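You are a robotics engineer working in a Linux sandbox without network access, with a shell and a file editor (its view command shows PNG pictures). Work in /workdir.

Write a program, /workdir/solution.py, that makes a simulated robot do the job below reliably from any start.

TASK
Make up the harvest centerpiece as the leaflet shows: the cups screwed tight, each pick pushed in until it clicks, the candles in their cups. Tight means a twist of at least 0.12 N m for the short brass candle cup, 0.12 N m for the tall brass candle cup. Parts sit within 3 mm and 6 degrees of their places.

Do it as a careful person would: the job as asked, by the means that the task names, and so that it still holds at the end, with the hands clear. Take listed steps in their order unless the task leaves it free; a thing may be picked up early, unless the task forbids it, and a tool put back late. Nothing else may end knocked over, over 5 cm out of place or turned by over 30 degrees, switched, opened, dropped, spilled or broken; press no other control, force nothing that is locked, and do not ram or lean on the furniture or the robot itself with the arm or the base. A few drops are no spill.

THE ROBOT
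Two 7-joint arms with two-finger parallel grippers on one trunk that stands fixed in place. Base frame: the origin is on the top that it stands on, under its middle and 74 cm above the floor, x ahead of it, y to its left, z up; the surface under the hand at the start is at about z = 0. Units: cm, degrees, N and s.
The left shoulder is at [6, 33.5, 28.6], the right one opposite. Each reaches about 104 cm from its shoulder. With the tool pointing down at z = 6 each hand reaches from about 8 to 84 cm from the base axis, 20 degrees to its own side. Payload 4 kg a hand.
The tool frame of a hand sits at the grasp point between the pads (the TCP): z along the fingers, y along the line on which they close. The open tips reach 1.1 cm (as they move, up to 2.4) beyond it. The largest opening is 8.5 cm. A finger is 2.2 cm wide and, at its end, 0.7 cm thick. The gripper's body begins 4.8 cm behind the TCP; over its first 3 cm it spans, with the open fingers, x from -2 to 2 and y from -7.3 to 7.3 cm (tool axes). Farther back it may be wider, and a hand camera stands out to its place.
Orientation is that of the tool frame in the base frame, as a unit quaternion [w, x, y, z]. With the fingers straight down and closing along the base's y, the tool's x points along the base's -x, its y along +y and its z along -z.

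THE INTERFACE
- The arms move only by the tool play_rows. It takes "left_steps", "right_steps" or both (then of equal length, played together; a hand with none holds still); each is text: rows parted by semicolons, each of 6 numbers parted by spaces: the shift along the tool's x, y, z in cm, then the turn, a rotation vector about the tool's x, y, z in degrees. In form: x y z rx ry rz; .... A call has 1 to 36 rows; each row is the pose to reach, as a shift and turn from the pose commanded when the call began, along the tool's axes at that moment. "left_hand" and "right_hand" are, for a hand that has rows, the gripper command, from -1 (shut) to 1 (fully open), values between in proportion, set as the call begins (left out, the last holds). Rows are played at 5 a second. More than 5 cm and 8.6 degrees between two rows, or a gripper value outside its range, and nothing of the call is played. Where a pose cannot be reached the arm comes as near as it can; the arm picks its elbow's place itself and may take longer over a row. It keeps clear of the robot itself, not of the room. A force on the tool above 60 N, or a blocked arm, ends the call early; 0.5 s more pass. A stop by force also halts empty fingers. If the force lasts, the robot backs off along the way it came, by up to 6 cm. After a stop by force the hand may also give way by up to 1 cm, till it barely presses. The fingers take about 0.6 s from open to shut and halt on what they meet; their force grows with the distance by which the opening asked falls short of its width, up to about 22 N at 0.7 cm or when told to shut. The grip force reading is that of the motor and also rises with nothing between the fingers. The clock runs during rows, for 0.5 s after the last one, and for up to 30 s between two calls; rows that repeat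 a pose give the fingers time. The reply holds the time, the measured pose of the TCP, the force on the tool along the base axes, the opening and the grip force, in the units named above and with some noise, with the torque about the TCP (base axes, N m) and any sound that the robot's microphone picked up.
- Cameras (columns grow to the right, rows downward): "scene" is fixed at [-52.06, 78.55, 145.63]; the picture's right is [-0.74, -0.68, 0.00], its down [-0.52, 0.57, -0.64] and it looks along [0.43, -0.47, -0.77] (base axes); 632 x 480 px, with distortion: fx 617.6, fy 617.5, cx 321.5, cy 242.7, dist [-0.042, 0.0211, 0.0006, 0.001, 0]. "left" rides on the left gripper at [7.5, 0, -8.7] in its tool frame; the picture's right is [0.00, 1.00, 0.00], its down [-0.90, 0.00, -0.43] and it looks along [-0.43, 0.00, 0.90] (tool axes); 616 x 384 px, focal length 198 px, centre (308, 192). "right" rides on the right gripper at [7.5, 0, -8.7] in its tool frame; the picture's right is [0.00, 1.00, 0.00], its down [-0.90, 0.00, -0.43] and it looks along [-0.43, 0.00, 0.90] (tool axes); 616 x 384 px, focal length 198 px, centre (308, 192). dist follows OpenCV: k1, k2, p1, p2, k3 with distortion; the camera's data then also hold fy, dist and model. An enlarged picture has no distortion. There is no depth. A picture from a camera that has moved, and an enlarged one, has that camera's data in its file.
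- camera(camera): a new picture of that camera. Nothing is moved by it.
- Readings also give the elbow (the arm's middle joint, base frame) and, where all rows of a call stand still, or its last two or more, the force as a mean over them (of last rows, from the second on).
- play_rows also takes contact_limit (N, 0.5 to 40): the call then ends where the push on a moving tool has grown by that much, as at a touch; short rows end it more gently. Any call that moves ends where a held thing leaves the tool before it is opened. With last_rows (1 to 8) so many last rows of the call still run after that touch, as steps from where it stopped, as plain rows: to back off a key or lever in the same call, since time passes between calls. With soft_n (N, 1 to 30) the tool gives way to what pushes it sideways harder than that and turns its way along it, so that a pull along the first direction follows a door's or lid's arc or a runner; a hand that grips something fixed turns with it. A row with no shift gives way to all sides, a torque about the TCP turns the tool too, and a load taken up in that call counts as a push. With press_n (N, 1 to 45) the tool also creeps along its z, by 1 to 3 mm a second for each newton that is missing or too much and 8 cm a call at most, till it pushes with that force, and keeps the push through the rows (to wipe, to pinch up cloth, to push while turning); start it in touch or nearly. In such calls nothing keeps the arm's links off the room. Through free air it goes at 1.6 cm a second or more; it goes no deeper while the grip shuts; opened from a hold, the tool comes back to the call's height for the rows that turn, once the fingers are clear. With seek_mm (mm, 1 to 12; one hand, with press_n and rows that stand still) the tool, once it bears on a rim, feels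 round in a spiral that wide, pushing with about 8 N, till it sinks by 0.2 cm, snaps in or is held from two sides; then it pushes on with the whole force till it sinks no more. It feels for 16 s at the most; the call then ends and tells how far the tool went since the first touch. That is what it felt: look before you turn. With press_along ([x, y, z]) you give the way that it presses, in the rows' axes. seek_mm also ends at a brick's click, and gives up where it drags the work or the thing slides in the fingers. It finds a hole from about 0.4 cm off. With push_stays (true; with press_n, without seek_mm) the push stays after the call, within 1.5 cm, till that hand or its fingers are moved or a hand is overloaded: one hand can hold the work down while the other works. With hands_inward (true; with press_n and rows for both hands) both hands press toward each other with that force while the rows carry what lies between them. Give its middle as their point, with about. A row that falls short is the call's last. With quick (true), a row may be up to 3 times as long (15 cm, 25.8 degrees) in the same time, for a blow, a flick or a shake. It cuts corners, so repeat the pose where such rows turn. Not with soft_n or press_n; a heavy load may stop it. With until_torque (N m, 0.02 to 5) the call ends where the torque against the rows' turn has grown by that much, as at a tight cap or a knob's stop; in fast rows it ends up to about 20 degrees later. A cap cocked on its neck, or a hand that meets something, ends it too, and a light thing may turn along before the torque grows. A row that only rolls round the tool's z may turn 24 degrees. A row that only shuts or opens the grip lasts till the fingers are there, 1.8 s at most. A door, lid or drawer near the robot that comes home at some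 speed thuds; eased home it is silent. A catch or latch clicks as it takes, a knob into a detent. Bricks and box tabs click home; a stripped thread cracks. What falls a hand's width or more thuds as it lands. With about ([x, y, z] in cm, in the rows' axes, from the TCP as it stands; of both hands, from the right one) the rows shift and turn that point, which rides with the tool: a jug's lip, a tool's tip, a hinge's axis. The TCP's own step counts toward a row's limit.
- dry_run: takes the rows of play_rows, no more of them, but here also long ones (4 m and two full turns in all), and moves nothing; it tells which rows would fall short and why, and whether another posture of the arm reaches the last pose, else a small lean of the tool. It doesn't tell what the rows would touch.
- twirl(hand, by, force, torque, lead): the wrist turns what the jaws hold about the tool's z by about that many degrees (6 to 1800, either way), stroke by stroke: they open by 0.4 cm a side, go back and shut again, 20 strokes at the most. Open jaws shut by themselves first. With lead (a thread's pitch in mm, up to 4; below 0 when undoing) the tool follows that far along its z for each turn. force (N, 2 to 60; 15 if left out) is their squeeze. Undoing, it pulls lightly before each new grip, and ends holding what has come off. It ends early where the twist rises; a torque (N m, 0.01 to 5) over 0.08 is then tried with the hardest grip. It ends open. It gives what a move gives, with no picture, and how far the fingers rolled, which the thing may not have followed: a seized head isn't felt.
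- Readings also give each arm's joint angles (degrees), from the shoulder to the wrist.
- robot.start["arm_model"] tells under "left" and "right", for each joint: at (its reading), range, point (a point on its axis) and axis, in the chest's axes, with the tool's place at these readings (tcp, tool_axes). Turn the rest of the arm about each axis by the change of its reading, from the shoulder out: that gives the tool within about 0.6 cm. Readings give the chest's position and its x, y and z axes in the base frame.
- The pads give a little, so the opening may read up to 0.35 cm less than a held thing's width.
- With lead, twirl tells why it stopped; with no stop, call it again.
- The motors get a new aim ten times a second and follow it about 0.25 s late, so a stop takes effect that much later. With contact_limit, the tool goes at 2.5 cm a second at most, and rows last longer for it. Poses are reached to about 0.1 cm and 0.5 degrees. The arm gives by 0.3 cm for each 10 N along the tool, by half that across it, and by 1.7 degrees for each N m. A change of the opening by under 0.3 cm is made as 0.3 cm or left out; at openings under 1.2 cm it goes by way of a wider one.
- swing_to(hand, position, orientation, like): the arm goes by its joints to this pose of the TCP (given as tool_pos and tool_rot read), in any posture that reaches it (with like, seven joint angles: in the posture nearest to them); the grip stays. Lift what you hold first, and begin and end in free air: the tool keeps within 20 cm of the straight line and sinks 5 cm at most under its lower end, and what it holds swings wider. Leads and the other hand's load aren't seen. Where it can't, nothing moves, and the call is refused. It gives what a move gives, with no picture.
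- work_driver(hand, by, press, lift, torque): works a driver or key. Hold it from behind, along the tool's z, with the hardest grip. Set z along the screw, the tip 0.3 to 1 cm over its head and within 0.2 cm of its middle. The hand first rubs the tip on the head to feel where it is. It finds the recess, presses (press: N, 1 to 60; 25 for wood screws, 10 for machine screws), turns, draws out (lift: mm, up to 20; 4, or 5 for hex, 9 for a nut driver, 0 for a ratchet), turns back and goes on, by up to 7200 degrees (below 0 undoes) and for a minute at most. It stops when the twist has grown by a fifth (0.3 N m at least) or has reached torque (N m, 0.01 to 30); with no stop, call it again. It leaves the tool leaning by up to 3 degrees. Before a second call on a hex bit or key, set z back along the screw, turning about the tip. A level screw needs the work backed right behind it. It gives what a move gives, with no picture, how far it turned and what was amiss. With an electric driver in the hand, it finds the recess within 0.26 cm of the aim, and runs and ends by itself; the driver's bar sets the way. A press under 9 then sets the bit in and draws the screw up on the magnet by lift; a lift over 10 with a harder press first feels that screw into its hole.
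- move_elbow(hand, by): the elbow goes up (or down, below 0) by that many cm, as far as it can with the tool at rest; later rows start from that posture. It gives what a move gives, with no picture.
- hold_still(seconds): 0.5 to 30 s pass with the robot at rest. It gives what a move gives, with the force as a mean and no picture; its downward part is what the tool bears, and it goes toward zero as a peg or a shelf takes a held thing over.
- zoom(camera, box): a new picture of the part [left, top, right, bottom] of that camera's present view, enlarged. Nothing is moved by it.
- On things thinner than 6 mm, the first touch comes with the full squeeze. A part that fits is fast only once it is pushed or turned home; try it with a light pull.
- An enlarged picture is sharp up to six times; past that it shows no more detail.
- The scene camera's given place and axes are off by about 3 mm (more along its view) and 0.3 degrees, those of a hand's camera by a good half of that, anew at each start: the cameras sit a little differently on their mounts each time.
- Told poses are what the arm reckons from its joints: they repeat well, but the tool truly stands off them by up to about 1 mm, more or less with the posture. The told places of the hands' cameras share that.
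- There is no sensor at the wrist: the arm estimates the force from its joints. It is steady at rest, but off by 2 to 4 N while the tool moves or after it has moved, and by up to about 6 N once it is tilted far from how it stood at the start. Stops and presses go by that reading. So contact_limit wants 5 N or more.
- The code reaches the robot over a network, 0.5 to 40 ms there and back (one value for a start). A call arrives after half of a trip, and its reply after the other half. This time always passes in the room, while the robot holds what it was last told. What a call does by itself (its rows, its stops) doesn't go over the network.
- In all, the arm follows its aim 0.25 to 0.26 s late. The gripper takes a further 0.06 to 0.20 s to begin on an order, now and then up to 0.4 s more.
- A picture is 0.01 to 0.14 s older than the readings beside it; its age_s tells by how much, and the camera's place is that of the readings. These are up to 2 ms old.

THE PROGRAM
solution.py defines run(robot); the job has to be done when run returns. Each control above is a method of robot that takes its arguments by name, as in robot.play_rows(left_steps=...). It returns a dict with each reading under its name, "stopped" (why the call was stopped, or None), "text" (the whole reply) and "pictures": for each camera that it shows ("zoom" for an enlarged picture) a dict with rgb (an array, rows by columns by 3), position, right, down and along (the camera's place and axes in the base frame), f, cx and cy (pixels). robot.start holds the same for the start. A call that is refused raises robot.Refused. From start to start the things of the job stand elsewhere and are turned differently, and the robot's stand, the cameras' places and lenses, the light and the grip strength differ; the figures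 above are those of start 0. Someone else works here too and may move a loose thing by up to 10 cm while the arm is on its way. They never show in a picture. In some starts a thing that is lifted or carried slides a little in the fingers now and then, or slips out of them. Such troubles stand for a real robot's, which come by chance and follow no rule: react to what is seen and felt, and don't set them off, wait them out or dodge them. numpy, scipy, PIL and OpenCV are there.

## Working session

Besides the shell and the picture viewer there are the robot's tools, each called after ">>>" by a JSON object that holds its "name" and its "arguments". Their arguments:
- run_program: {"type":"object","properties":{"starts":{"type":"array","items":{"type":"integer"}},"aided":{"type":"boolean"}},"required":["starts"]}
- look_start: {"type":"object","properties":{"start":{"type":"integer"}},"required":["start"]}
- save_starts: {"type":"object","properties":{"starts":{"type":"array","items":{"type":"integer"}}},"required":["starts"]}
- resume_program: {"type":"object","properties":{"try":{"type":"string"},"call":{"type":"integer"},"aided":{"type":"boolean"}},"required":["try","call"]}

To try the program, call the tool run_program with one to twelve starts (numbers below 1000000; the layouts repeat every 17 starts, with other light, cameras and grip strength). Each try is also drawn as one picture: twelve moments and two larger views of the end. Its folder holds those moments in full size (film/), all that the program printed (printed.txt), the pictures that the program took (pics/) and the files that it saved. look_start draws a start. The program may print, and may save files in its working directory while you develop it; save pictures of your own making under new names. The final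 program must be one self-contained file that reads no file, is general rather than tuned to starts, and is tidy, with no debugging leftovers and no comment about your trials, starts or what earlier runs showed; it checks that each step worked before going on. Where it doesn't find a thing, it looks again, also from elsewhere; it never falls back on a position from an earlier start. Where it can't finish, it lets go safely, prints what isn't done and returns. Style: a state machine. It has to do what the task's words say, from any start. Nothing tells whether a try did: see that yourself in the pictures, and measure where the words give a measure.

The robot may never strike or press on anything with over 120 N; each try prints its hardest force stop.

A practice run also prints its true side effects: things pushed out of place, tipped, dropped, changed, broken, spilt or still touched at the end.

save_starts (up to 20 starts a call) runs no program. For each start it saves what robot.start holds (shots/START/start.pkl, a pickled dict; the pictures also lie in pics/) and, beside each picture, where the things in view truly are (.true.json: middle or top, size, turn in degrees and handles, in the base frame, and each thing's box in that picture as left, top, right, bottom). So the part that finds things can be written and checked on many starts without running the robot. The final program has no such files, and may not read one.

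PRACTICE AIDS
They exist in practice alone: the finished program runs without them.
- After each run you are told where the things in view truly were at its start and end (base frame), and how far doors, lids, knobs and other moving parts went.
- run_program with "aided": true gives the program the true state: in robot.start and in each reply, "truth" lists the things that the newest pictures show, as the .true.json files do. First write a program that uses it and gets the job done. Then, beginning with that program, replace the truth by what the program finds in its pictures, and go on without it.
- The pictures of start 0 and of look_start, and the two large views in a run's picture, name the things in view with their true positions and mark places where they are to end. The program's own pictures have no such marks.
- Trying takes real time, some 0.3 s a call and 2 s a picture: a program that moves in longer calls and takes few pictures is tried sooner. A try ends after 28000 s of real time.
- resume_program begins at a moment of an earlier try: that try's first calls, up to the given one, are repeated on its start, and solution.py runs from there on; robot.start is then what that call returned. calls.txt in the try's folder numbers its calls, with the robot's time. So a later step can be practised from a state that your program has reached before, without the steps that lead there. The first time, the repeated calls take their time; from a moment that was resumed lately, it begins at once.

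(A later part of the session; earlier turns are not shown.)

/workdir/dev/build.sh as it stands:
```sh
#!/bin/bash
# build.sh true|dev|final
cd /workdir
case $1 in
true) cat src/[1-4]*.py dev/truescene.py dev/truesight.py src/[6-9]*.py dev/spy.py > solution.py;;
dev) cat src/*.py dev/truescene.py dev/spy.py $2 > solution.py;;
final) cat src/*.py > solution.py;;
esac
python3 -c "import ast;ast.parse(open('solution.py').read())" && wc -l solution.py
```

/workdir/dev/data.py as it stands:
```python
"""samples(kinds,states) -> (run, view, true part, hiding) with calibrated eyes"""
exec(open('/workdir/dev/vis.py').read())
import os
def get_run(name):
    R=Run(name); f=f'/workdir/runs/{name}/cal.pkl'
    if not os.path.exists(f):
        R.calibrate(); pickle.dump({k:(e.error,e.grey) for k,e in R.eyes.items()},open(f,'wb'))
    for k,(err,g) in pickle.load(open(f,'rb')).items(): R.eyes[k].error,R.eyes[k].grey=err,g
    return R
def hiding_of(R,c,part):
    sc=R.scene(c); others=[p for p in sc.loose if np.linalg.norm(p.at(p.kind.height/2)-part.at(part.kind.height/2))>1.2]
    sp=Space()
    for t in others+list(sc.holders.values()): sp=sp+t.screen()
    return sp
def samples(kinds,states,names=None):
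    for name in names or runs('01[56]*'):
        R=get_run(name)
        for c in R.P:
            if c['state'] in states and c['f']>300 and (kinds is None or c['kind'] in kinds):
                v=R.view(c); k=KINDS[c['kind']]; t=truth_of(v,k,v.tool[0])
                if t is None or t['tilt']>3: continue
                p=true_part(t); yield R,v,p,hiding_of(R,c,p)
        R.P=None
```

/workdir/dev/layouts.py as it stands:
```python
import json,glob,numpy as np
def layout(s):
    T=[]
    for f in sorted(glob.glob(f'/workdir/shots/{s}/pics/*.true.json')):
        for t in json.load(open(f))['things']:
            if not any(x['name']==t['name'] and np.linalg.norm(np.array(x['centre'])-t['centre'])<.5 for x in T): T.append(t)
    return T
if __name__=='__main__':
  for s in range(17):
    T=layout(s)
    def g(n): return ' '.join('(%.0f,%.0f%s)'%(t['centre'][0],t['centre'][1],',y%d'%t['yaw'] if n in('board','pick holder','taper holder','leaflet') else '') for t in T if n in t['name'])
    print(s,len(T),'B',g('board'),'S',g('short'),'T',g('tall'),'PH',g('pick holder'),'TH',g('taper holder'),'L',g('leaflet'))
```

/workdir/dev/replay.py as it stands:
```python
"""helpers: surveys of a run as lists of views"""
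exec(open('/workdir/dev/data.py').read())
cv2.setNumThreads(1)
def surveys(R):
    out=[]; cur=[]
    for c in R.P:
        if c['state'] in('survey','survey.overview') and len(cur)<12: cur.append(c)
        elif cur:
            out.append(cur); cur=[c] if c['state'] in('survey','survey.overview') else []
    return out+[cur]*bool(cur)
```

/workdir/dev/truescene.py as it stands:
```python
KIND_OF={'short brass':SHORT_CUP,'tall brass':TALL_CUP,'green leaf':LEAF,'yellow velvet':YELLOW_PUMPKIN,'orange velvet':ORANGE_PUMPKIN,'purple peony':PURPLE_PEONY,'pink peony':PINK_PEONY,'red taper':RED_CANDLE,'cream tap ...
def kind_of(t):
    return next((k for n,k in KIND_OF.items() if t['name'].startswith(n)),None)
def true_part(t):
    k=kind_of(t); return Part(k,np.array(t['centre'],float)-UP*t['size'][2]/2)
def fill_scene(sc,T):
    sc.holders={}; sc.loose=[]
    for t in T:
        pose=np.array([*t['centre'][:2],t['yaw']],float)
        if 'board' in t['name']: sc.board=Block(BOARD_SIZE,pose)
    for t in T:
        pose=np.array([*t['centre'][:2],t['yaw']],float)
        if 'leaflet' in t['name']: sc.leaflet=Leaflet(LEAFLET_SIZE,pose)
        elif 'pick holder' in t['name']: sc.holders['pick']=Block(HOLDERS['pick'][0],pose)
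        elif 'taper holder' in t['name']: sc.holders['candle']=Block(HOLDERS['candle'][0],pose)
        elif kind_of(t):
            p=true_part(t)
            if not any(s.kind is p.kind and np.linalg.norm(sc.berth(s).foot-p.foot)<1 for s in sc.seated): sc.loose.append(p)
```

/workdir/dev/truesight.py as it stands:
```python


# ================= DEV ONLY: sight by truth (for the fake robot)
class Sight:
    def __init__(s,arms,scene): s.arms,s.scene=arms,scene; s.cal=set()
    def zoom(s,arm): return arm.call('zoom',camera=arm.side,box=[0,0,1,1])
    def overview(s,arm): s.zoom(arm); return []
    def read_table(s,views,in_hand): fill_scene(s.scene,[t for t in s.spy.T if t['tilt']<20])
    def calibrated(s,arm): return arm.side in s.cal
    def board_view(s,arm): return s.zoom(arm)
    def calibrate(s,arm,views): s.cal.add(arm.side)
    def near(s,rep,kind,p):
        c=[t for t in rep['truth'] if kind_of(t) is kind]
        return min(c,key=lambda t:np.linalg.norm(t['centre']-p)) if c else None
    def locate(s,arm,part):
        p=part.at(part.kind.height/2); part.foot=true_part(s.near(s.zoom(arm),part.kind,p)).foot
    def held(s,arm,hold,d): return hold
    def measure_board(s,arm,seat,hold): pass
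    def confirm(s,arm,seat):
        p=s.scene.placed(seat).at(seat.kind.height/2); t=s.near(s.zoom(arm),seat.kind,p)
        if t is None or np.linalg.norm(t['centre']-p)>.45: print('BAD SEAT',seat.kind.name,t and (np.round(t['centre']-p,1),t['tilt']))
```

>>> {"name": "run_program", "arguments": {"starts": [51,52,53,54,55,56,57,58,59,60], "aided": false}}

```text
start 51: the program ran to its end; ended at 1063 s after 404 calls; force stops 0; side effects: none; picture: runs/021_start51/film.png
truly, at the start (base frame, cm): centerpiece board middle [22.5, -1.6, 1.9], turned -79.0 degrees; cream taper candle middle [30.7, -30.2, 7.4], turned -97.0 degrees; red taper candle middle [30.0, -35.8, 7.4], turned -97.0 degrees; cream taper candle middle [31.5, -24.7, 7.4], turned -97.0 degrees; short brass candle cup middle [2.0, -21.3, 2.1], turned -67.0 degrees; tall brass candle cup middle [22.0, -31.8, 3.3], turned -92.0 degrees; short brass candle cup middle [17.1, -25.1, 2.1], turned -107.0 degrees; orange velvet pumpkin pick middle [30.1, 28.7, 4.3], turned -82.0 degrees; pink peony pick middle [22.5, 34.4, 4.0], turned -82.0 degrees; yellow velvet pumpkin pick middle [29.2, 35.4, 4.3], turned -82.0 degrees; purple peony pick middle [23.4, 27.7, 4.0], turned -82.0 degrees; green leaf pick middle [35.9, 36.4, 5.2], turned -82.0 degrees; green leaf pick middle [36.9, 29.6, 5.2], turned -82.0 degrees; centerpiece leaflet middle [48.9, -4.8, 13.3], turned -84.0 degrees; pick holder middle [29.7, 32.0, 1.4], turned -82.0 degrees; taper holder middle [30.7, -30.2, 1.3], turned -97.0 degrees
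truly, at the end (base frame, cm): centerpiece board middle [22.6, -1.6, 1.9], turned -79.0 degrees; cream taper candle middle [22.6, 10.6, 12.4], turned -166.0 degrees; red taper candle middle [24.7, -1.2, 14.8], turned -26.0 degrees; cream taper candle middle [27.0, -13.0, 12.4], turned -97.0 degrees; short brass candle cup middle [22.5, 10.6, 5.1], turned 25.0 degrees; tall brass candle cup middle [24.7, -1.2, 6.3], turned -80.0 degrees; short brass candle cup middle [27.0, -13.0, 5.1], turned -95.0 degrees; orange velvet pumpkin pick middle [17.2, 11.6, 4.5], turned -52.0 degrees; pink peony pick middle [18.9, 2.5, 4.2], turned -54.0 degrees; yellow velvet pumpkin pick middle [20.7, -6.7, 4.5], turned 119.0 degrees; purple peony pick middle [22.5, -15.9, 4.2], turned 7.0 degrees; green leaf pick middle [26.4, -7.0, 5.4], turned -161.0 degrees; green leaf pick middle [24.1, 4.8, 5.4], turned 55.0 degrees
the centerpiece is done

start 52: the program ran to its end; ended at 1226 s after 497 calls; force stops 0; side effects: none; picture: runs/021_start52/film.png
truly, at the start (base frame, cm): centerpiece board middle [23.7, 19.1, 1.9], turned -105.0 degrees; cream taper candle middle [25.5, -10.4, 7.4], turned -116.0 degrees; red taper candle middle [23.0, -15.4, 7.4], turned -116.0 degrees; cream taper candle middle [28.0, -5.4, 7.4], turned -116.0 degrees; short brass candle cup middle [5.1, 8.1, 2.1], turned -56.0 degrees; tall brass candle cup middle [1.5, -16.3, 3.3], turned -115.0 degrees; short brass candle cup middle [9.4, -5.9, 2.1], turned -85.0 degrees; orange velvet pumpkin pick middle [25.5, 48.1, 4.3], turned -88.0 degrees; pink peony pick middle [18.5, 54.7, 4.0], turned -88.0 degrees; yellow velvet pumpkin pick middle [25.3, 54.9, 4.3], turned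 -88.0 degrees; purple peony pick middle [18.7, 47.9, 4.0], turned -88.0 degrees; green leaf pick middle [32.1, 55.1, 5.2], turned -88.0 degrees; green leaf pick middle [32.3, 48.3, 5.2], turned -88.0 degrees; centerpiece leaflet middle [50.0, 13.9, 13.3], turned -77.0 degrees; pick holder middle [25.4, 51.5, 1.4], turned -88.0 degrees; taper holder middle [25.5, -10.4, 1.3], turned -116.0 degrees
truly, at the end (base frame, cm): centerpiece board middle [23.7, 19.1, 1.9], turned -106.0 degrees; cream taper candle middle [29.0, 30.1, 12.4], turned -46.0 degrees; red taper candle middle [25.8, 18.5, 14.8], turned -67.0 degrees; cream taper candle middle [22.6, 6.9, 12.4], turned -106.0 degrees; short brass candle cup middle [29.0, 30.1, 5.1], turned -64.0 degrees; tall brass candle cup middle [25.8, 18.5, 6.3], turned -2.0 degrees; short brass candle cup middle [22.6, 7.0, 5.1], turned -25.0 degrees; orange velvet pumpkin pick middle [24.7, 33.3, 4.5], turned -158.0 degrees; pink peony pick middle [22.2, 24.4, 4.2], turned 161.0 degrees; yellow velvet pumpkin pick middle [19.7, 15.3, 4.5], turned -118.0 degrees; purple peony pick middle [17.2, 6.4, 4.2], turned -18.0 degrees; green leaf pick middle [24.6, 12.6, 5.4], turned 132.0 degrees; green leaf pick middle [27.9, 24.2, 5.4], turned -168.0 degrees
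the short cup is no longer where it was
the centerpiece is done

start 53: the program ran to its end; ended at 1103 s after 428 calls; force stops 0; side effects: none; picture: runs/021_start53/film.png
truly, at the start (base frame, cm): centerpiece board middle [21.3, 20.1, 1.9], turned -94.0 degrees; cream taper candle middle [23.5, -10.1, 7.4], turned -97.0 degrees; red taper candle middle [22.8, -15.7, 7.4], turned -97.0 degrees; cream taper candle middle [24.2, -4.6, 7.4], turned -97.0 degrees; short brass candle cup middle [15.2, -1.1, 2.1], turned -82.0 degrees; tall brass candle cup middle [6.4, -12.2, 3.3], turned -116.0 degrees; short brass candle cup middle [15.9, -13.3, 2.1], turned -117.0 degrees; orange velvet pumpkin pick middle [19.3, 48.9, 4.3], turned -114.0 degrees; pink peony pick middle [15.9, 57.9, 4.0], turned -114.0 degrees; yellow velvet pumpkin pick middle [22.1, 55.1, 4.3], turned -114.0 degrees; purple peony pick middle [13.1, 51.7, 4.0], turned -114.0 degrees; green leaf pick middle [28.3, 52.2, 5.2], turned -114.0 degrees; green leaf pick middle [25.5, 46.1, 5.2], turned -114.0 degrees; centerpiece leaflet middle [47.5, 10.5, 13.3], turned -103.0 degrees; taper holder middle [23.5, -10.1, 1.3], turned -97.0 degrees; pick holder middle [20.7, 52.0, 1.4], turned -114.0 degrees
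truly, at the end (base frame, cm): centerpiece board middle [21.4, 20.1, 1.9], turned -94.0 degrees; cream taper candle middle [24.4, 32.0, 12.4], turned -168.0 degrees; red taper candle middle [23.6, 20.0, 14.8], turned -57.0 degrees; cream taper candle middle [22.8, 8.0, 12.4], turned -87.0 degrees; short brass candle cup middle [24.4, 31.9, 5.1], turned -80.0 degrees; tall brass candle cup middle [23.6, 20.0, 6.3], turned -34.0 degrees; short brass candle cup middle [22.8, 8.0, 5.1], turned -64.0 degrees; orange velvet pumpkin pick middle [19.6, 34.3, 4.5], turned -83.0 degrees; pink peony pick middle [18.9, 25.0, 4.2], turned 146.0 degrees; yellow velvet pumpkin pick middle [18.3, 15.6, 4.5], turned -124.0 degrees; purple peony pick middle [17.7, 6.3, 4.2], turned 176.0 degrees; green leaf pick middle [23.7, 14.0, 5.4], turned 146.0 degrees; green leaf pick middle [24.5, 25.9, 5.4], turned -105.0 degrees
the centerpiece is done

start 54: the program ran to its end; ended at 1095 s after 423 calls; force stops 0; side effects: none; picture: runs/021_start54/film.png
truly, at the start (base frame, cm): centerpiece board middle [15.6, 9.3, 1.9], turned -96.0 degrees; cream taper candle middle [27.2, -21.9, 7.4], turned -85.0 degrees; red taper candle middle [27.7, -27.5, 7.4], turned -85.0 degrees; cream taper candle middle [26.7, -16.3, 7.4], turned -85.0 degrees; short brass candle cup middle [4.7, -13.9, 2.1], turned -86.0 degrees; tall brass candle cup middle [7.5, -20.5, 3.3], turned -61.0 degrees; short brass candle cup middle [12.9, -22.1, 2.1], turned -70.0 degrees; orange velvet pumpkin pick middle [22.1, 40.7, 4.3], turned -128.0 degrees; pink peony pick middle [20.9, 50.2, 4.0], turned -128.0 degrees; yellow velvet pumpkin pick middle [26.2, 46.1, 4.3],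 turned -128.0 degrees; purple peony pick middle [16.7, 44.9, 4.0], turned -128.0 degrees; green leaf pick middle [31.6, 41.9, 5.2], turned -128.0 degrees; green leaf pick middle [27.5, 36.5, 5.2], turned -128.0 degrees; centerpiece leaflet middle [47.0, 2.2, 13.3], turned -78.0 degrees; pick holder middle [24.2, 43.4, 1.4], turned -128.0 degrees; taper holder middle [27.2, -21.9, 1.3], turned -85.0 degrees
truly, at the end (base frame, cm): centerpiece board middle [15.6, 9.4, 1.9], turned -96.0 degrees; cream taper candle middle [19.0, 21.1, 12.4], turned -125.0 degrees; red taper candle middle [17.8, 9.1, 14.8], turned -75.0 degrees; cream taper candle middle [16.6, -2.7, 12.4], turned -95.0 degrees; short brass candle cup middle [16.5, -2.8, 5.1], turned -56.0 degrees; tall brass candle cup middle [17.8, 9.2, 6.3], turned -99.0 degrees; short brass candle cup middle [19.0, 21.1, 5.1], turned -47.0 degrees; orange velvet pumpkin pick middle [14.2, 23.6, 4.5], turned -78.0 degrees; pink peony pick middle [13.3, 14.4, 4.2], turned 122.0 degrees; yellow velvet pumpkin pick middle [12.3, 5.0, 4.5], turned -44.0 degrees; purple peony pick middle [11.3, -4.2, 4.2], turned 173.0 degrees; green leaf pick middle [17.6, 3.1, 5.4], turned 134.0 degrees; green leaf pick middle [18.9, 15.1, 5.4], turned 3.0 degrees
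the centerpiece is done

start 55: the program ran to its end; ended at 1203 s after 483 calls; force stops 0; side effects: none; picture: runs/021_start55/film.png
truly, at the start (base frame, cm): centerpiece board middle [23.0, 19.6, 1.9], turned -79.0 degrees; cream taper candle middle [23.9, -15.1, 7.4], turned -65.0 degrees; red taper candle middle [26.3, -20.1, 7.4], turned -65.0 degrees; cream taper candle middle [21.5, -10.0, 7.4], turned -65.0 degrees; short brass candle cup middle [10.0, -2.1, 2.1], turned -103.0 degrees; tall brass candle cup middle [8.4, -18.3, 3.3], turned -95.0 degrees; orange velvet pumpkin pick middle [24.9, 45.8, 4.3], turned -98.0 degrees; pink peony pick middle [19.1, 53.5, 4.0], turned -98.0 degrees; yellow velvet pumpkin pick middle [25.9, 52.6, 4.3], turned -98.0 degrees; purple peony pick middle [18.2, 46.8, 4.0], turned -98.0 degrees; green leaf pick middle [32.6, 51.6, 5.2], turned -98.0 degrees; green leaf pick middle [31.6, 44.9, 5.2], turned -98.0 degrees; centerpiece leaflet middle [51.3, 9.9, 13.3], turned -79.0 degrees; pick holder middle [25.4, 49.2, 1.4], turned -98.0 degrees; taper holder middle [23.9, -15.1, 1.3], turned -65.0 degrees
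truly, at the end (base frame, cm): centerpiece board middle [23.0, 19.6, 1.9], turned -79.0 degrees; cream taper candle middle [22.9, 31.9, 12.4], turned -162.0 degrees; red taper candle middle [25.2, 20.0, 14.8], turned -25.0 degrees; cream taper candle middle [27.4, 8.3, 12.4], turned -45.0 degrees; short brass candle cup middle [27.4, 8.2, 5.1], turned -61.0 degrees; tall brass candle cup middle [25.2, 20.0, 6.3], turned 7.0 degrees; short brass candle cup middle [22.9, 31.8, 5.1], turned 23.0 degrees; orange velvet pumpkin pick middle [17.6, 32.8, 4.5], turned -39.0 degrees; pink peony pick middle [19.4, 23.7, 4.2], turned -177.0 degrees; yellow velvet pumpkin pick middle [21.1, 14.5, 4.5], turned -98.0 degrees; purple peony pick middle [22.9, 5.3, 4.2], turned -2.0 degrees; green leaf pick middle [26.8, 14.2, 5.4], turned 153.0 degrees; green leaf pick middle [24.5, 26.0, 5.4], turned -158.0 degrees
the short cup is not quite where it seemed to be
the short cup is not quite where it seemed to be
the centerpiece is done

start 56: the program ran to its end; ended at 1154 s after 456 calls; force stops 0; side effects: none; picture: runs/021_start56/film.png
truly, at the start (base frame, cm): centerpiece board middle [18.6, 23.2, 1.9], turned -93.0 degrees; cream taper candle middle [27.2, -14.5, 7.4], turned -88.0 degrees; red taper candle middle [27.4, -20.1, 7.4], turned -88.0 degrees; cream taper candle middle [27.1, -8.9, 7.4], turned -88.0 degrees; short brass candle cup middle [14.0, -0.2, 2.1], turned -75.0 degrees; tall brass candle cup middle [20.4, -22.4, 3.3], turned -91.0 degrees; orange velvet pumpkin pick middle [27.7, 49.0, 4.3], turned -94.0 degrees; pink peony pick middle [21.4, 56.2, 4.0], turned -94.0 degrees; yellow velvet pumpkin pick middle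 [28.2, 55.8, 4.3], turned -94.0 degrees; purple peony pick middle [21.0, 49.5, 4.0], turned -94.0 degrees; green leaf pick middle [35.0, 55.3, 5.2], turned -94.0 degrees; green leaf pick middle [34.5, 48.5, 5.2], turned -94.0 degrees; centerpiece leaflet middle [53.4, 17.2, 13.3], turned -90.0 degrees; pick holder middle [28.0, 52.4, 1.4], turned -94.0 degrees; taper holder middle [27.2, -14.5, 1.3], turned -88.0 degrees
truly, at the end (base frame, cm): centerpiece board middle [18.6, 23.1, 1.9], turned -92.0 degrees; cream taper candle middle [21.3, 35.0, 12.4], turned 153.0 degrees; red taper candle middle [20.7, 22.9, 14.8], turned -119.0 degrees; cream taper candle middle [20.3, 11.0, 12.4], turned -83.0 degrees; short brass candle cup middle [20.3, 11.0, 5.1], turned -42.0 degrees; tall brass candle cup middle [20.8, 23.0, 6.3], turned -48.0 degrees; short brass candle cup middle [21.3, 35.0, 5.1], turned -52.0 degrees; orange velvet pumpkin pick middle [16.4, 37.2, 4.5], turned -44.0 degrees; pink peony pick middle [16.0, 27.9, 4.2], turned 162.0 degrees; yellow velvet pumpkin pick middle [15.6, 18.5, 4.5], turned -104.0 degrees; purple peony pick middle [15.2, 9.2, 4.2], turned -175.0 degrees; green leaf pick middle [21.0, 17.0, 5.4], turned 146.0 degrees; green leaf pick middle [21.5, 29.0, 5.4], turned -154.0 degrees
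the centerpiece is done

start 57: the program ran to its end; ended at 1140 s after 449 calls; force stops 0; side effects: none; picture: runs/021_start57/film.png
truly, at the start (base frame, cm): centerpiece board middle [20.1, 19.1, 1.9], turned -88.0 degrees; cream taper candle middle [27.3, -9.3, 7.4], turned -63.0 degrees; red taper candle middle [29.8, -14.3, 7.4], turned -63.0 degrees; cream taper candle middle [24.8, -4.2, 7.4], turned -63.0 degrees; short brass candle cup middle [10.1, 4.2, 2.1], turned -113.0 degrees; tall brass candle cup middle [5.2, -6.4, 3.3], turned -84.0 degrees; short brass candle cup middle [16.8, -12.1, 2.1], turned -58.0 degrees; orange velvet pumpkin pick middle [21.4, 47.0, 4.3], turned -126.0 degrees; pink peony pick middle [19.9, 56.5, 4.0], turned -126.0 degrees; yellow velvet pumpkin pick middle [25.4, 52.5, 4.3], turned -126.0 degrees; purple peony pick middle [15.9, 51.0, 4.0], turned -126.0 degrees; green leaf pick middle [30.9, 48.5, 5.2], turned -126.0 degrees; green leaf pick middle [26.9, 43.0, 5.2], turned -126.0 degrees; centerpiece leaflet middle [50.8, 11.5, 13.3], turned -96.0 degrees; pick holder middle [23.4, 49.8, 1.4], turned -126.0 degrees; taper holder middle [27.3, -9.3, 1.3], turned -63.0 degrees
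truly, at the end (base frame, cm): centerpiece board middle [20.0, 19.2, 1.9], turned -88.0 degrees; cream taper candle middle [21.8, 31.2, 12.4], turned 176.0 degrees; red taper candle middle [22.2, 19.3, 14.8], turned -44.0 degrees; cream taper candle middle [22.5, 7.2, 12.4], turned -53.0 degrees; short brass candle cup middle [21.9, 31.2, 5.1], turned -115.0 degrees; tall brass candle cup middle [22.2, 19.2, 6.3], turned -22.0 degrees; short brass candle cup middle [22.5, 7.2, 5.1], turned 3.0 degrees; orange velvet pumpkin pick middle [16.8, 33.1, 4.5], turned -65.0 degrees; pink peony pick middle [17.1, 23.8, 4.2], turned -176.0 degrees; yellow velvet pumpkin pick middle [17.3, 14.4, 4.5], turned 144.0 degrees; purple peony pick middle [17.6, 5.1, 4.2], turned 54.0 degrees; green leaf pick middle [22.9, 13.3, 5.4], turned 144.0 degrees; green leaf pick middle [22.5, 25.2, 5.4], turned -126.0 degrees
the centerpiece is done

start 58: the program ran to its end; ended at 1122 s after 451 calls; force stops 0; side effects: none; picture: runs/021_start58/film.png
truly, at the start (base frame, cm): centerpiece board middle [22.6, 22.2, 1.9], turned -96.0 degrees; cream taper candle middle [20.3, -11.0, 7.4], turned -93.0 degrees; red taper candle middle [20.0, -16.5, 7.4], turned -93.0 degrees; cream taper candle middle [20.6, -5.4, 7.4], turned -93.0 degrees; tall brass candle cup middle [7.2, -19.6, 3.3], turned -80.0 degrees; short brass candle cup middle [7.4, -11.1, 2.1], turned -121.0 degrees; orange velvet pumpkin pick middle [27.5, 48.3, 4.3], turned -77.0 degrees; pink peony pick middle [19.3, 53.5, 4.0], turned -77.0 degrees; yellow velvet pumpkin pick middle [26.0, 54.9, 4.3], turned -77.0 degrees; purple peony pick middle [20.8, 46.8, 4.0], turned -77.0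 degrees; green leaf pick middle [32.6, 56.4, 5.2], turned -77.0 degrees; green leaf pick middle [34.1, 49.8, 5.2], turned -77.0 degrees; centerpiece leaflet middle [49.5, 19.1, 13.3], turned -105.0 degrees; pick holder middle [26.7, 51.6, 1.4], turned -77.0 degrees; taper holder middle [20.3, -11.0, 1.3], turned -93.0 degrees
truly, at the end (base frame, cm): centerpiece board middle [22.7, 22.3, 1.9], turned -96.0 degrees; cream taper candle middle [26.1, 34.1, 12.4], turned -14.0 degrees; red taper candle middle [24.8, 22.2, 14.8], turned -44.0 degrees; cream taper candle middle [23.6, 10.2, 12.4], turned -73.0 degrees; short brass candle cup middle [23.5, 10.2, 5.1], turned -117.0 degrees; tall brass candle cup middle [24.8, 22.1, 6.3], turned 17.0 degrees; short brass candle cup middle [26.1, 34.0, 5.1], turned -49.0 degrees; orange velvet pumpkin pick middle [21.4, 36.6, 4.5], turned -57.0 degrees; pink peony pick middle [20.4, 27.3, 4.2], turned -174.0 degrees; yellow velvet pumpkin pick middle [19.4, 18.0, 4.5], turned -112.0 degrees; purple peony pick middle [18.4, 8.7, 4.2], turned 3.0 degrees; green leaf pick middle [26.0, 28.0, 5.4], turned -158.0 degrees; green leaf pick middle [24.7, 16.1, 5.4], turned -125.0 degrees
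the centerpiece is done

start 59: the program ran to its end; ended at 1067 s after 412 calls; force stops 0; side effects: none; picture: runs/021_start59/film.png
truly, at the start (base frame, cm): centerpiece board middle [23.9, 14.9, 1.9], turned -104.0 degrees; cream taper candle middle [30.8, -17.8, 7.4], turned -68.0 degrees; red taper candle middle [32.9, -23.0, 7.4], turned -68.0 degrees; cream taper candle middle [28.8, -12.6, 7.4], turned -68.0 degrees; short brass candle cup middle [15.6, -8.8, 2.1], turned -75.0 degrees; tall brass candle cup middle [21.3, -12.9, 3.3], turned -114.0 degrees; short brass candle cup middle [5.9, -10.5, 2.1], turned -105.0 degrees; orange velvet pumpkin pick middle [27.3, 44.6, 4.3], turned -73.0 degrees; pink peony pick middle [18.9, 49.2, 4.0], turned -73.0 degrees; yellow velvet pumpkin pick middle [25.4, 51.1, 4.3], turned -73.0 degrees; purple peony pick middle [20.8, 42.7, 4.0], turned -73.0 degrees; green leaf pick middle [31.9, 53.1, 5.2], turned -73.0 degrees; green leaf pick middle [33.8, 46.6, 5.2], turned -73.0 degrees; centerpiece leaflet middle [52.8, 10.0, 13.3], turned -86.0 degrees; pick holder middle [26.4, 47.9, 1.4], turned -73.0 degrees; taper holder middle [30.8, -17.8, 1.3], turned -68.0 degrees
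truly, at the end (base frame, cm): centerpiece board middle [23.9, 14.9, 1.9], turned -104.0 degrees; cream taper candle middle [29.0, 26.0, 12.4], turned -18.0 degrees; red taper candle middle [26.1, 14.4, 14.8], turned -48.0 degrees; cream taper candle middle [23.2, 2.8, 12.4], turned -68.0 degrees; short brass candle cup middle [23.1, 2.7, 5.1], turned -13.0 degrees; tall brass candle cup middle [26.0, 14.4, 6.3], turned -73.0 degrees; short brass candle cup middle [29.0, 26.0, 5.1], turned -13.0 degrees; orange velvet pumpkin pick middle [24.6, 29.2, 4.5], turned -84.0 degrees; pink peony pick middle [22.3, 20.1, 4.2], turned -144.0 degrees; yellow velvet pumpkin pick middle [20.1, 11.0, 4.5], turned -114.0 degrees; purple peony pick middle [17.8, 2.0, 4.2], turned -3.0 degrees; green leaf pick middle [28.0, 20.1, 5.4], turned -164.0 degrees; green leaf pick middle [25.1, 8.4, 5.4], turned -153.0 degrees
the centerpiece is done

start 60: the program ran to its end; ended at 1346 s after 531 calls; force stops 0; side effects: none; picture: runs/021_start60/film.png
truly, at the start (base frame, cm): centerpiece board middle [23.2, 18.3, 1.9], turned -81.0 degrees; cream taper candle middle [23.4, -13.8, 7.4], turned -70.0 degrees; red taper candle middle [25.3, -19.0, 7.4], turned -70.0 degrees; cream taper candle middle [21.5, -8.5, 7.4], turned -70.0 degrees; short brass candle cup middle [10.8, 7.3, 2.1], turned -70.0 degrees; tall brass candle cup middle [4.3, -8.6, 3.3], turned -104.0 degrees; short brass candle cup middle [11.9, -12.5, 2.1], turned -105.0 degrees; orange velvet pumpkin pick middle [27.0, 48.8, 4.3], turned -97.0 degrees; pink peony pick middle [21.1, 56.4, 4.0], turned -97.0 degrees; yellow velvet pumpkin pick middle [27.9, 55.5, 4.3], turned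 -97.0 degrees; purple peony pick middle [20.3, 49.6, 4.0], turned -97.0 degrees; green leaf pick middle [34.6, 54.7, 5.2], turned -97.0 degrees; green leaf pick middle [33.8, 47.9, 5.2], turned -97.0 degrees; centerpiece leaflet middle [50.3, 10.2, 13.3], turned -75.0 degrees; taper holder middle [23.4, -13.8, 1.3], turned -70.0 degrees; pick holder middle [27.4, 52.1, 1.4], turned -97.0 degrees
truly, at the end (base frame, cm): centerpiece board middle [23.2, 18.4, 1.9], turned -81.0 degrees; cream taper candle middle [23.5, 30.6, 12.4], turned -130.0 degrees; red taper candle middle [25.4, 18.8, 14.8], turned -40.0 degrees; cream taper candle middle [27.2, 6.9, 12.4], turned -50.0 degrees; short brass candle cup middle [23.5, 30.6, 5.1], turned -50.0 degrees; tall brass candle cup middle [25.4, 18.8, 6.3], turned -29.0 degrees; short brass candle cup middle [27.3, 6.9, 5.1], turned -35.0 degrees; orange velvet pumpkin pick middle [18.3, 31.8, 4.5], turned -48.0 degrees; pink peony pick middle [19.7, 22.6, 4.2], turned -132.0 degrees; yellow velvet pumpkin pick middle [21.2, 13.4, 4.5], turned -128.0 degrees; purple peony pick middle [22.6, 4.2, 4.2], turned 62.0 degrees; green leaf pick middle [26.8, 12.9, 5.4], turned 155.0 degrees; green leaf pick middle [25.0, 24.8, 5.4], turned -157.0 degrees
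stopped in row 5 (right hand): the held thing left the tool; the commanded pose is now the measured one
no short cup is seen within reach
no short cup is seen within reach
the centerpiece is done
```

```bash
cd /workdir; ls runs/021_start60 | head -20; ls runs/021_start60/pics | wc -l; cat runs/021_start60/printed.txt; head -c 1500 runs/021_start60/calls.txt; grep -n "left the tool" runs/021_start60/calls.txt | cut -c1-300
```

```text
calls.txt
film
film.png
pics
printed.txt
solution.py
278
stopped in row 5 (right hand): the held thing left the tool; the commanded pose is now the measured one
no short cup is seen within reach
no short cup is seen within reach
the centerpiece is done
1 0.9 s play_rows
2 2.0 s play_rows
3 5.1 s swing_to
4 16.3 s swing_to
5 16.3 s camera
6 16.3 s zoom
7 22.3 s swing_to
8 22.3 s camera
9 22.3 s zoom
10 25.2 s swing_to
11 25.2 s camera
12 25.2 s zoom
13 28.0 s swing_to
14 30.0 s swing_to
15 40.2 s swing_to
16 40.2 s camera
17 40.3 s zoom
18 43.0 s swing_to
19 43.0 s camera
20 43.1 s zoom
21 44.8 s swing_to
22 47.5 s swing_to
23 47.5 s camera
24 47.6 s zoom
25 73.6 s swing_to
26 73.6 s zoom
27 75.1 s play_rows
28 80.8 s swing_to
29 80.8 s zoom
30 82.3 s play_rows
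31 88.0 s swing_to
32 88.0 s zoom
33 90.6 s play_rows
34 93.1 s swing_to
35 95.5 s swing_to
36 99.4 s swing_to
37 99.4 s zoom
38 100.9 s play_rows
39 106.5 s swing_to
40 106.5 s zoom
41 108.1 s play_rows
42 113.8 s swing_to
43 113.8 s zoom
44 117.0 s play_rows
45 118.6 s play_rows
46 121.2 s swing_to
47 124.8 s play_rows
48 124.8 s zoom
49 125.8 s play_rows
50 128.5 s play_rows
51 129.4 s play_rows
52 130.3 s play_rows
53 132.2 s play_rows
54 133.9 s play_rows
55 133.9 s zoom
56 135.6 s play_rows
57 137.1 s swing_to
58 139.3 s swing_to
59 142.8 s play_rows
60 142.8 s zoom
61 142.9 s zoom
62 144.9 s play_rows
63 146.6 s play_rows
64 148.5 s play_rows
65 210.3 s twirl
66 245.6 s twirl
67 256.8 s twirl
68 258.3 s play_rows
69 259.8 s play_rows
70 259.9 s zoom
71 262.1 s play_rows
72 263.6 s play_rows
73 265.8 s swing_to
74 267.9 s swing_to
75 270.4 s swing_to
76 273.1 s swing_to
77 276.6 s play_rows
78 276.6 s zoom
79 277.7 s play_rows
80 280.4 s play_rows
81 281.3 s pla
```

View /workdir/runs/021_start60/film.png

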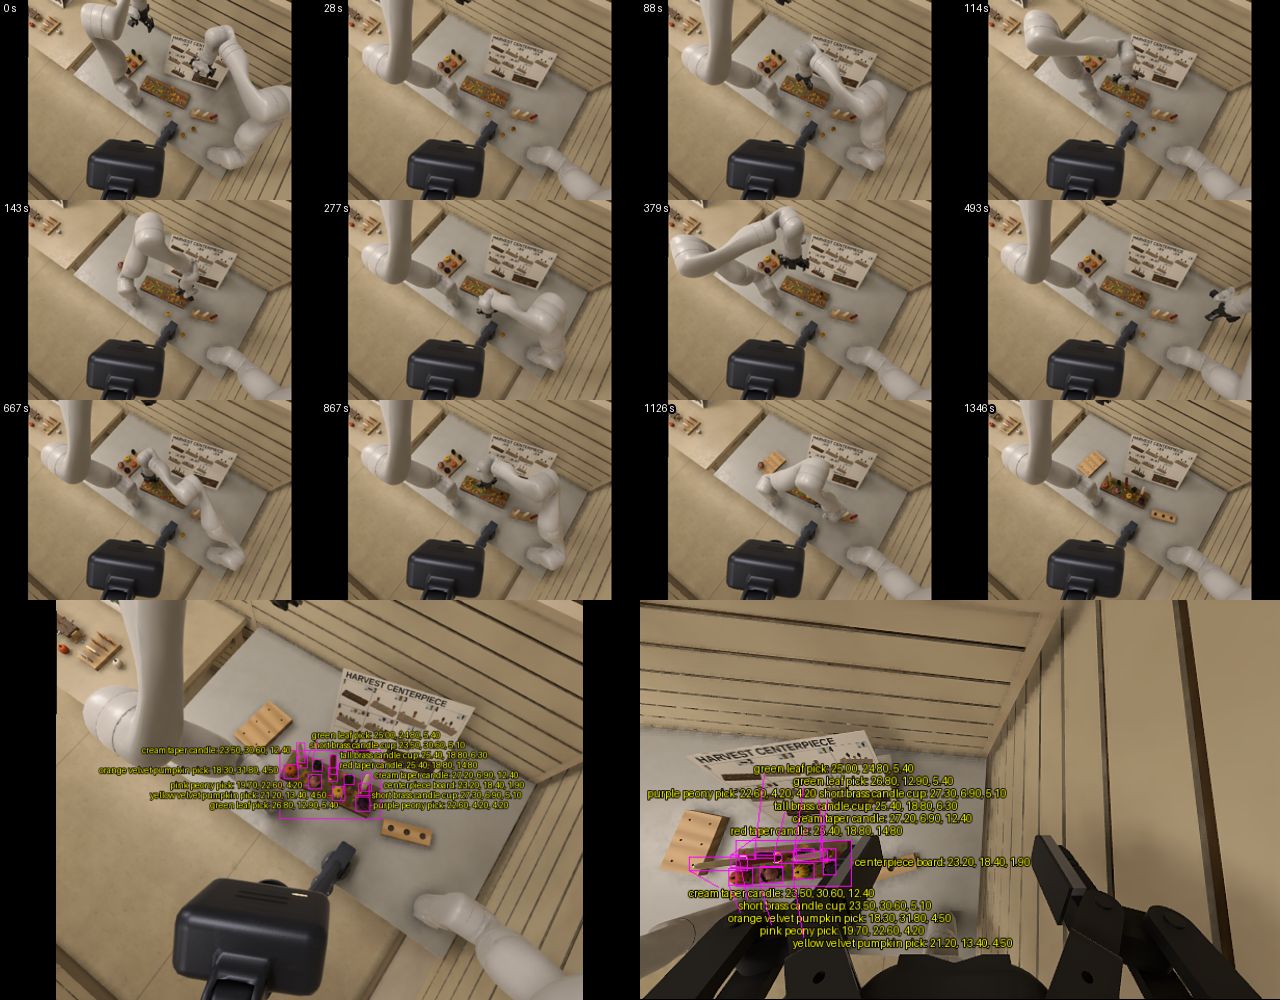

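```bash
cd /workdir; sed -n 78,190p runs/021_start60/calls.txt | awk '{printf "%s:%s:%s ", $1,$2,$4}'; echo; ls runs/021_start60/pics | sed -n 1,130p | grep png | tr '\n' ' '; cat runs/021_start60/pics/$(ls runs/021_start60/pics | grep json | sed -n 10p); sed -n 1,60p dev/evallying.py
```

```text
78:276.6:zoom 79:277.7:play_rows 80:280.4:play_rows 81:281.3:play_rows 82:283.2:play_rows 83:284.9:play_rows 84:284.9:zoom 85:286.7:play_rows 86:288.4:play_rows 87:289.9:play_rows 88:291.9:swing_to 89:295.3:swing_to 90:298.1:swing_to 91:299.9:play_rows 92:299.9:camera 93:300.0:zoom 94:305.9:swing_to 95:305.9:camera 96:305.9:zoom 97:308.8:swing_to 98:308.8:camera 99:308.9:zoom 100:311.7:swing_to 101:313.0:swing_to 102:316.3:swing_to 103:318.4:play_rows 104:318.4:camera 105:318.4:zoom 106:321.2:swing_to 107:321.2:camera 108:321.2:zoom 109:323.2:swing_to 110:325.7:swing_to 111:325.7:camera 112:325.7:zoom 113:357.1:swing_to 114:359.2:swing_to 115:369.6:swing_to 116:369.6:camera 117:369.7:zoom 118:373.2:swing_to 119:373.2:camera 120:373.2:zoom 121:379.0:swing_to 122:379.0:camera 123:379.0:zoom 124:382.1:swing_to 125:383.4:swing_to 126:390.9:swing_to 127:390.9:camera 128:390.9:zoom 129:393.6:swing_to 130:393.6:camera 131:393.6:zoom 132:399.6:swing_to 133:399.6:camera 134:399.6:zoom 135:430.9:swing_to 136:433.1:swing_to 137:436.8:swing_to 138:436.8:camera 139:436.8:zoom 140:442.9:swing_to 141:442.9:camera 142:442.9:zoom 143:445.5:swing_to 144:445.5:camera 145:445.5:zoom 146:448.1:swing_to 147:449.9:swing_to 148:452.8:swing_to 149:452.8:camera 150:452.8:zoom 151:457.6:swing_to 152:457.6:camera 153:457.6:zoom 154:458.7:swing_to 155:461.0:swing_to 156:461.0:camera 157:461.0:zoom 158:492.9:play_rows 159:495.1:swing_to 160:498.4:swing_to 161:500.8:play_rows 162:500.8:zoom 163:502.2:play_rows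 164:504.7:play_rows 165:505.6:play_rows 166:507.5:play_rows 167:509.2:play_rows 168:509.2:zoom 169:510.4:play_rows 170:512.5:swing_to 171:513.9:swing_to 172:518.9:swing_to 173:520.7:swing_to 174:524.2:play_rows 175:524.2:zoom 176:525.9:play_rows 177:526.8:play_rows 178:528.7:play_rows 179:530.6:play_rows 180:532.3:play_rows 181:533.8:play_rows 182:533.8:zoom 183:535.8:play_rows 184:537.4:play_rows 185:540.5:swing_to 186:544.0:play_rows 187:544.0:zoom 188:545.1:play_rows 189:547.8:play_rows 190:548.7:play_rows 
000_left.png 000_right.png 000_scene.png 007_left.png 008_zoom.png 011_left.png 012_zoom.png 014_left.png 015_zoom.png 021_right.png 022_zoom.png 024_right.png 025_zoom.png 029_right.png 030_zoom.png 033_zoom.png 037_zoom.png 041_zoom.png 048_zoom.png 052_zoom.png 056_zoom.png 062_zoom.png 070_zoom.png 077_zoom.png 078_zoom.png 090_zoom.png 099_zoom.png 105_zoom.png 114_left.png 115_zoom.png 117_left.png 118_zoom.png 121_left.png 122_zoom.png 127_right.png 128_zoom.png 130_right.png 131_zoom.png 135_right.png 136_zoom.png 141_left.png 142_zoom.png 144_left.png 145_zoom.png 148_left.png 149_zoom.png 153_right.png 154_zoom.png 156_right.png 157_zoom.png 160_right.png 161_zoom.png 166_left.png 167_zoom.png 169_left.png 170_zoom.png 172_left.png 173_zoom.png 177_right.png 178_zoom.png 181_right.png 182_zoom.png 185_right.png 186_zoom.png 192_zoom.png {"position": [30.49, -1.68, 43.7], "right": [-0.502, -0.8649, -0.0001], "down": [-0.7799, 0.4526, 0.4323], "along": [-0.3738, 0.2172, -0.9017], "f": 198.2, "cx": 308.0, "cy": 192.0, "age_s": 0.025}"""evallying.py run:k ... : true and false lying guesses of all kinds in survey k of a run"""
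exec(open('/workdir/dev/replay.py').read())
for arg in sys.argv[1:]:
    name,ks=arg.split(':'); R=get_run(name); SS=[s for s in surveys(R) if len(s)>=8]; R.P=None
    for k in map(int,ks.split(',')):
        P=SS[k]; V=[R.view(c) for c in P]; c=P[-1]; true=Scene(); true.seated=[SEATS[i] for i in c['seated'] or []]; true.board=R.scene(c).board
        fill_scene(true,c['all']); sc=Scene(); sc.seated=list(true.seated); sc.leaflet=true.leaflet; sc.board=true.board
        for e in R.eyes.values(): e.calibrated=True
        S=Survey(V,sc); S.find_blocks(); sc.loose=[p for p in true.loose if any(t['tilt']<5 and np.linalg.norm(p.at(p.kind.height/2)-t['centre'])<.5 for t in c['all'] if kind_of(t))]
        def err(p): return min([np.linalg.norm(p.at(p.kind.height/2)-t['centre']) for t in c['all'] if kind_of(t) is p.kind and t['tilt']>20]+[99])
        t0=time.time(); out=[]
        for kind in {s.kind for s in SEATS}:
            for s,p in S.lying(kind):
                if (s>0.5 and sc.has_room_for(p)) or err(p)<2: out.append((round(float(s),2),kind.name[:6],'TRUE %.1f %d'%(err(p),sc.has_room_for(p)) if err(p)<2 else p.at(kind.height/2).round().astype(int).tolist()))
        print(name,k,'t%.0f'%(time.time()-t0),sorted(out,key=lambda o:-o[0])[:8],flush=True)
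```

```bash
cd /workdir; cat dev/replay.py dev/offline.py | head -120
```

```text
"""helpers: surveys of a run as lists of views"""
exec(open('/workdir/dev/data.py').read())
cv2.setNumThreads(1)
def surveys(R):
    out=[]; cur=[]
    for c in R.P:
        if c['state'] in('survey','survey.overview') and len(cur)<12: cur.append(c)
        elif cur:
            out.append(cur); cur=[c] if c['state'] in('survey','survey.overview') else []
    return out+[cur]*bool(cur)
"""Offline planning study on true layouts."""
import sys,pickle,time,glob
sys.path.insert(0,'/workdir/dev')
src=''.join(open(f).read() for f in sorted(glob.glob('/workdir/src/[1-7]*.py')))
exec(compile(src,'src','exec'))
exec(open('/workdir/dev/truescene.py').read())
from layouts import layout
class FakeRobot:
    def __init__(s,n): s.start=pickle.load(open(f'/workdir/shots/{n}/start.pkl','rb'))
def setup(n):
    rb=FakeRobot(n); rd=dict(rb.start); arms=[Arm(rb,k,rd) for k in('left','right')]
    sc=Scene(); fill_scene(sc,layout(n)); return arms,sc
if __name__=='__main__':
  for n in map(int,sys.argv[1:]):
    arms,sc=setup(n); pl=Planner(arms,sc); out=[]; t0=time.time()
    for k in range(20):
        todo=[s for s in SEATS if s not in sc.seated]
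        if not todo: break
        todo=[s for s in todo if s.stage==todo[0].stage]
        p=pl.choose(todo)
        if np.isinf(p.cost):
            out.append('FAIL(%s %s)'%(todo[0].kind.name,todo[0].u)); sc.seated.append(todo[0]); continue
        lean=np.degrees(np.arccos(-p.take.axes[2,2]))
        out.append('%s%s%+d:%s%.0f/%.0f+%.0f'%('>' if p.spot is not None else '',p.part.kind.name[:3],p.seat.u,p.arm.side[0].upper(),lean,p.take.cost,p.cost-p.take.cost))
        if p.spot is not None: p.part.foot=p.spot; out[-1]+='@%d,%d'%tuple(p.spot[:2])
        else: sc.loose.remove(p.part); sc.seated.append(p.seat)
    print(n,'%.0fs'%(time.time()-t0),' '.join(out),flush=True)
```

```bash
cd /workdir; python3 - <<'E'
import cv2,numpy as np
d='runs/021_start60/pics/'
names=['105_zoom','115_zoom','118_zoom','122_zoom','128_zoom','131_zoom','136_zoom','127_right','192_zoom']
ims=[cv2.resize(cv2.imread(d+n+'.png'),(616,384)) for n in names]
for im,n in zip(ims,names): cv2.putText(im,n,(5,20),0,.6,(0,0,255),2)
cv2.imwrite('/tmp/a.png',np.vstack([np.hstack(ims[i:i+3]) for i in (0,3,6)]))
E
cat dev/data.py
```

```text
"""samples(kinds,states) -> (run, view, true part, hiding) with calibrated eyes"""
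exec(open('/workdir/dev/vis.py').read())
import os
def get_run(name):
    R=Run(name); f=f'/workdir/runs/{name}/cal.pkl'
    if not os.path.exists(f):
        R.calibrate(); pickle.dump({k:(e.error,e.grey) for k,e in R.eyes.items()},open(f,'wb'))
    for k,(err,g) in pickle.load(open(f,'rb')).items(): R.eyes[k].error,R.eyes[k].grey=err,g
    return R
def hiding_of(R,c,part):
    sc=R.scene(c); others=[p for p in sc.loose if np.linalg.norm(p.at(p.kind.height/2)-part.at(part.kind.height/2))>1.2]
    sp=Space()
    for t in others+list(sc.holders.values()): sp=sp+t.screen()
    return sp
def samples(kinds,states,names=None):
    for name in names or runs('01[56]*'):
        R=get_run(name)
        for c in R.P:
            if c['state'] in states and c['f']>300 and (kinds is None or c['kind'] in kinds):
                v=R.view(c); k=KINDS[c['kind']]; t=truth_of(v,k,v.tool[0])
                if t is None or t['tilt']>3: continue
                p=true_part(t); yield R,v,p,hiding_of(R,c,p)
        R.P=None
```

View /tmp/a.png

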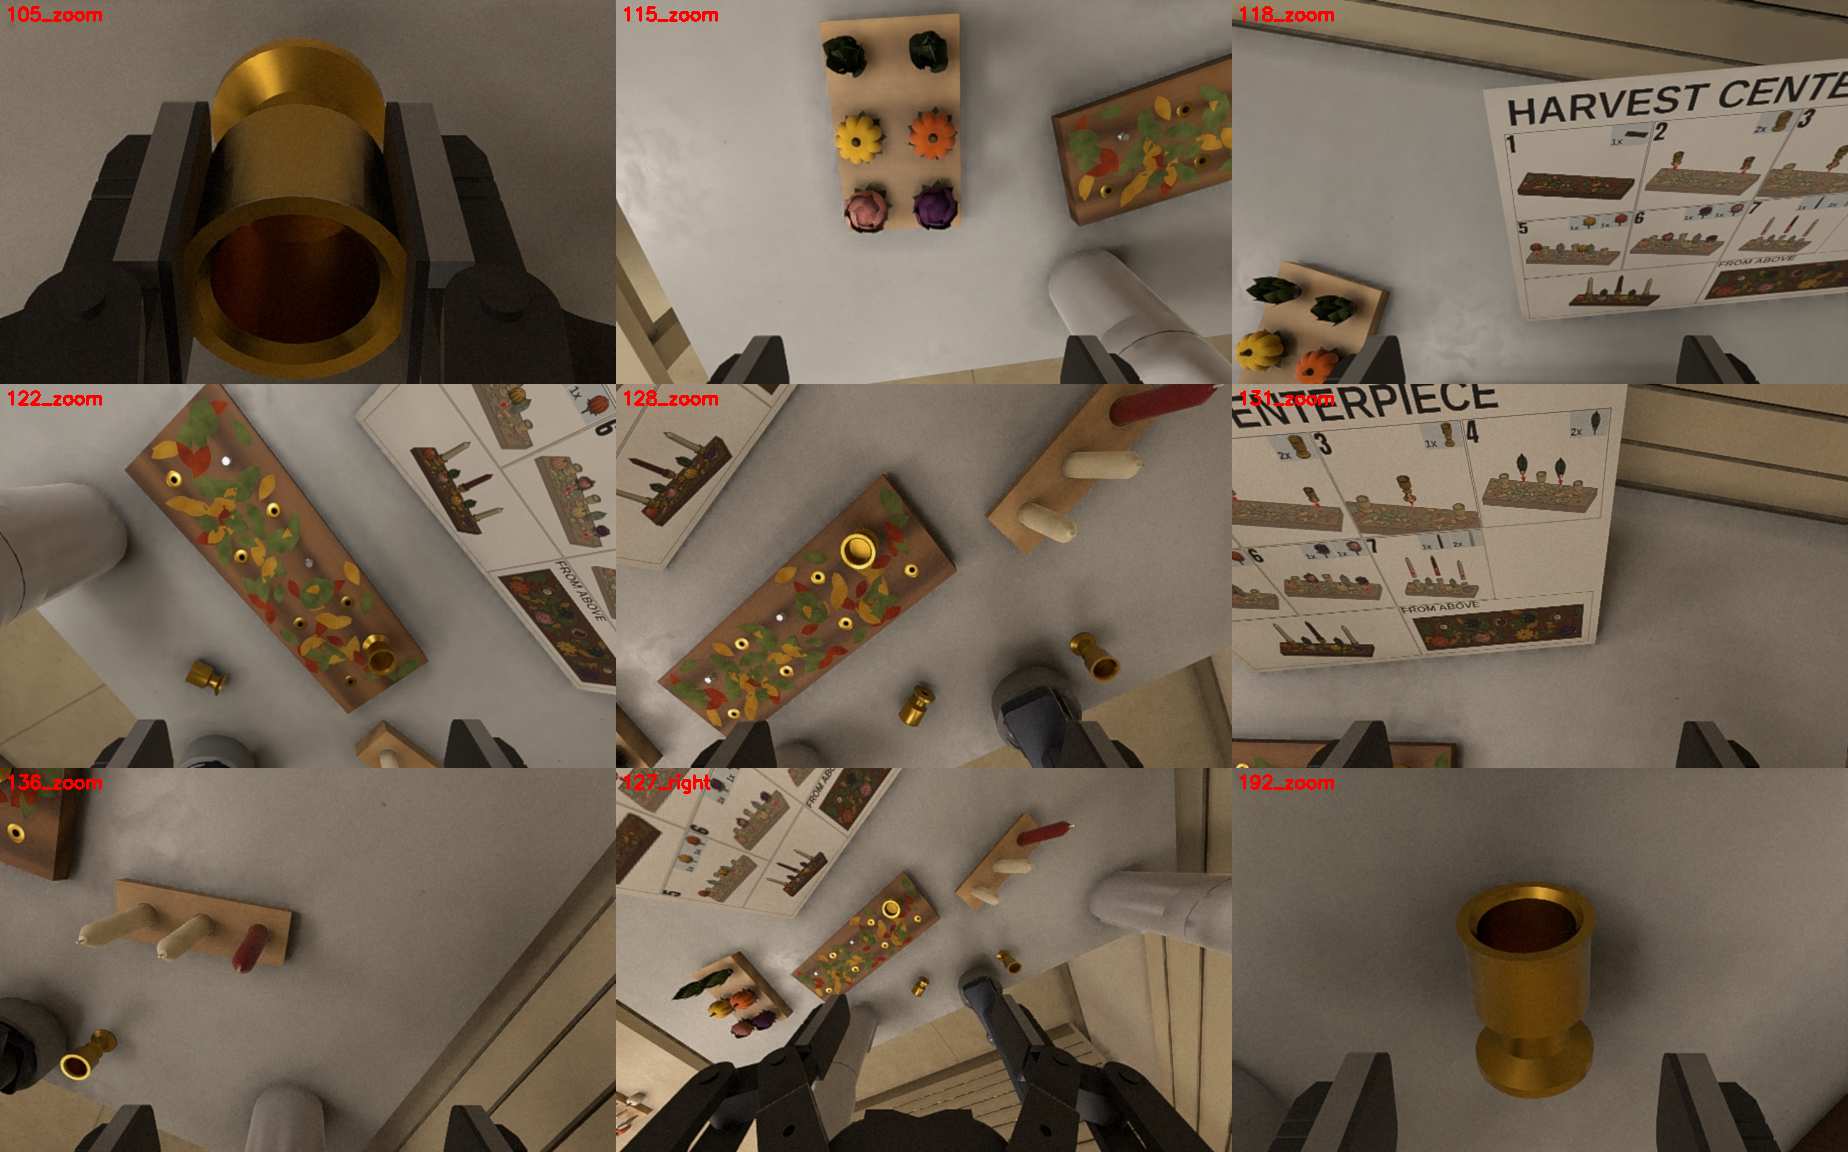

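```bash
cd /workdir; dev/build.sh dev
```

```text
1909 solution.py
```

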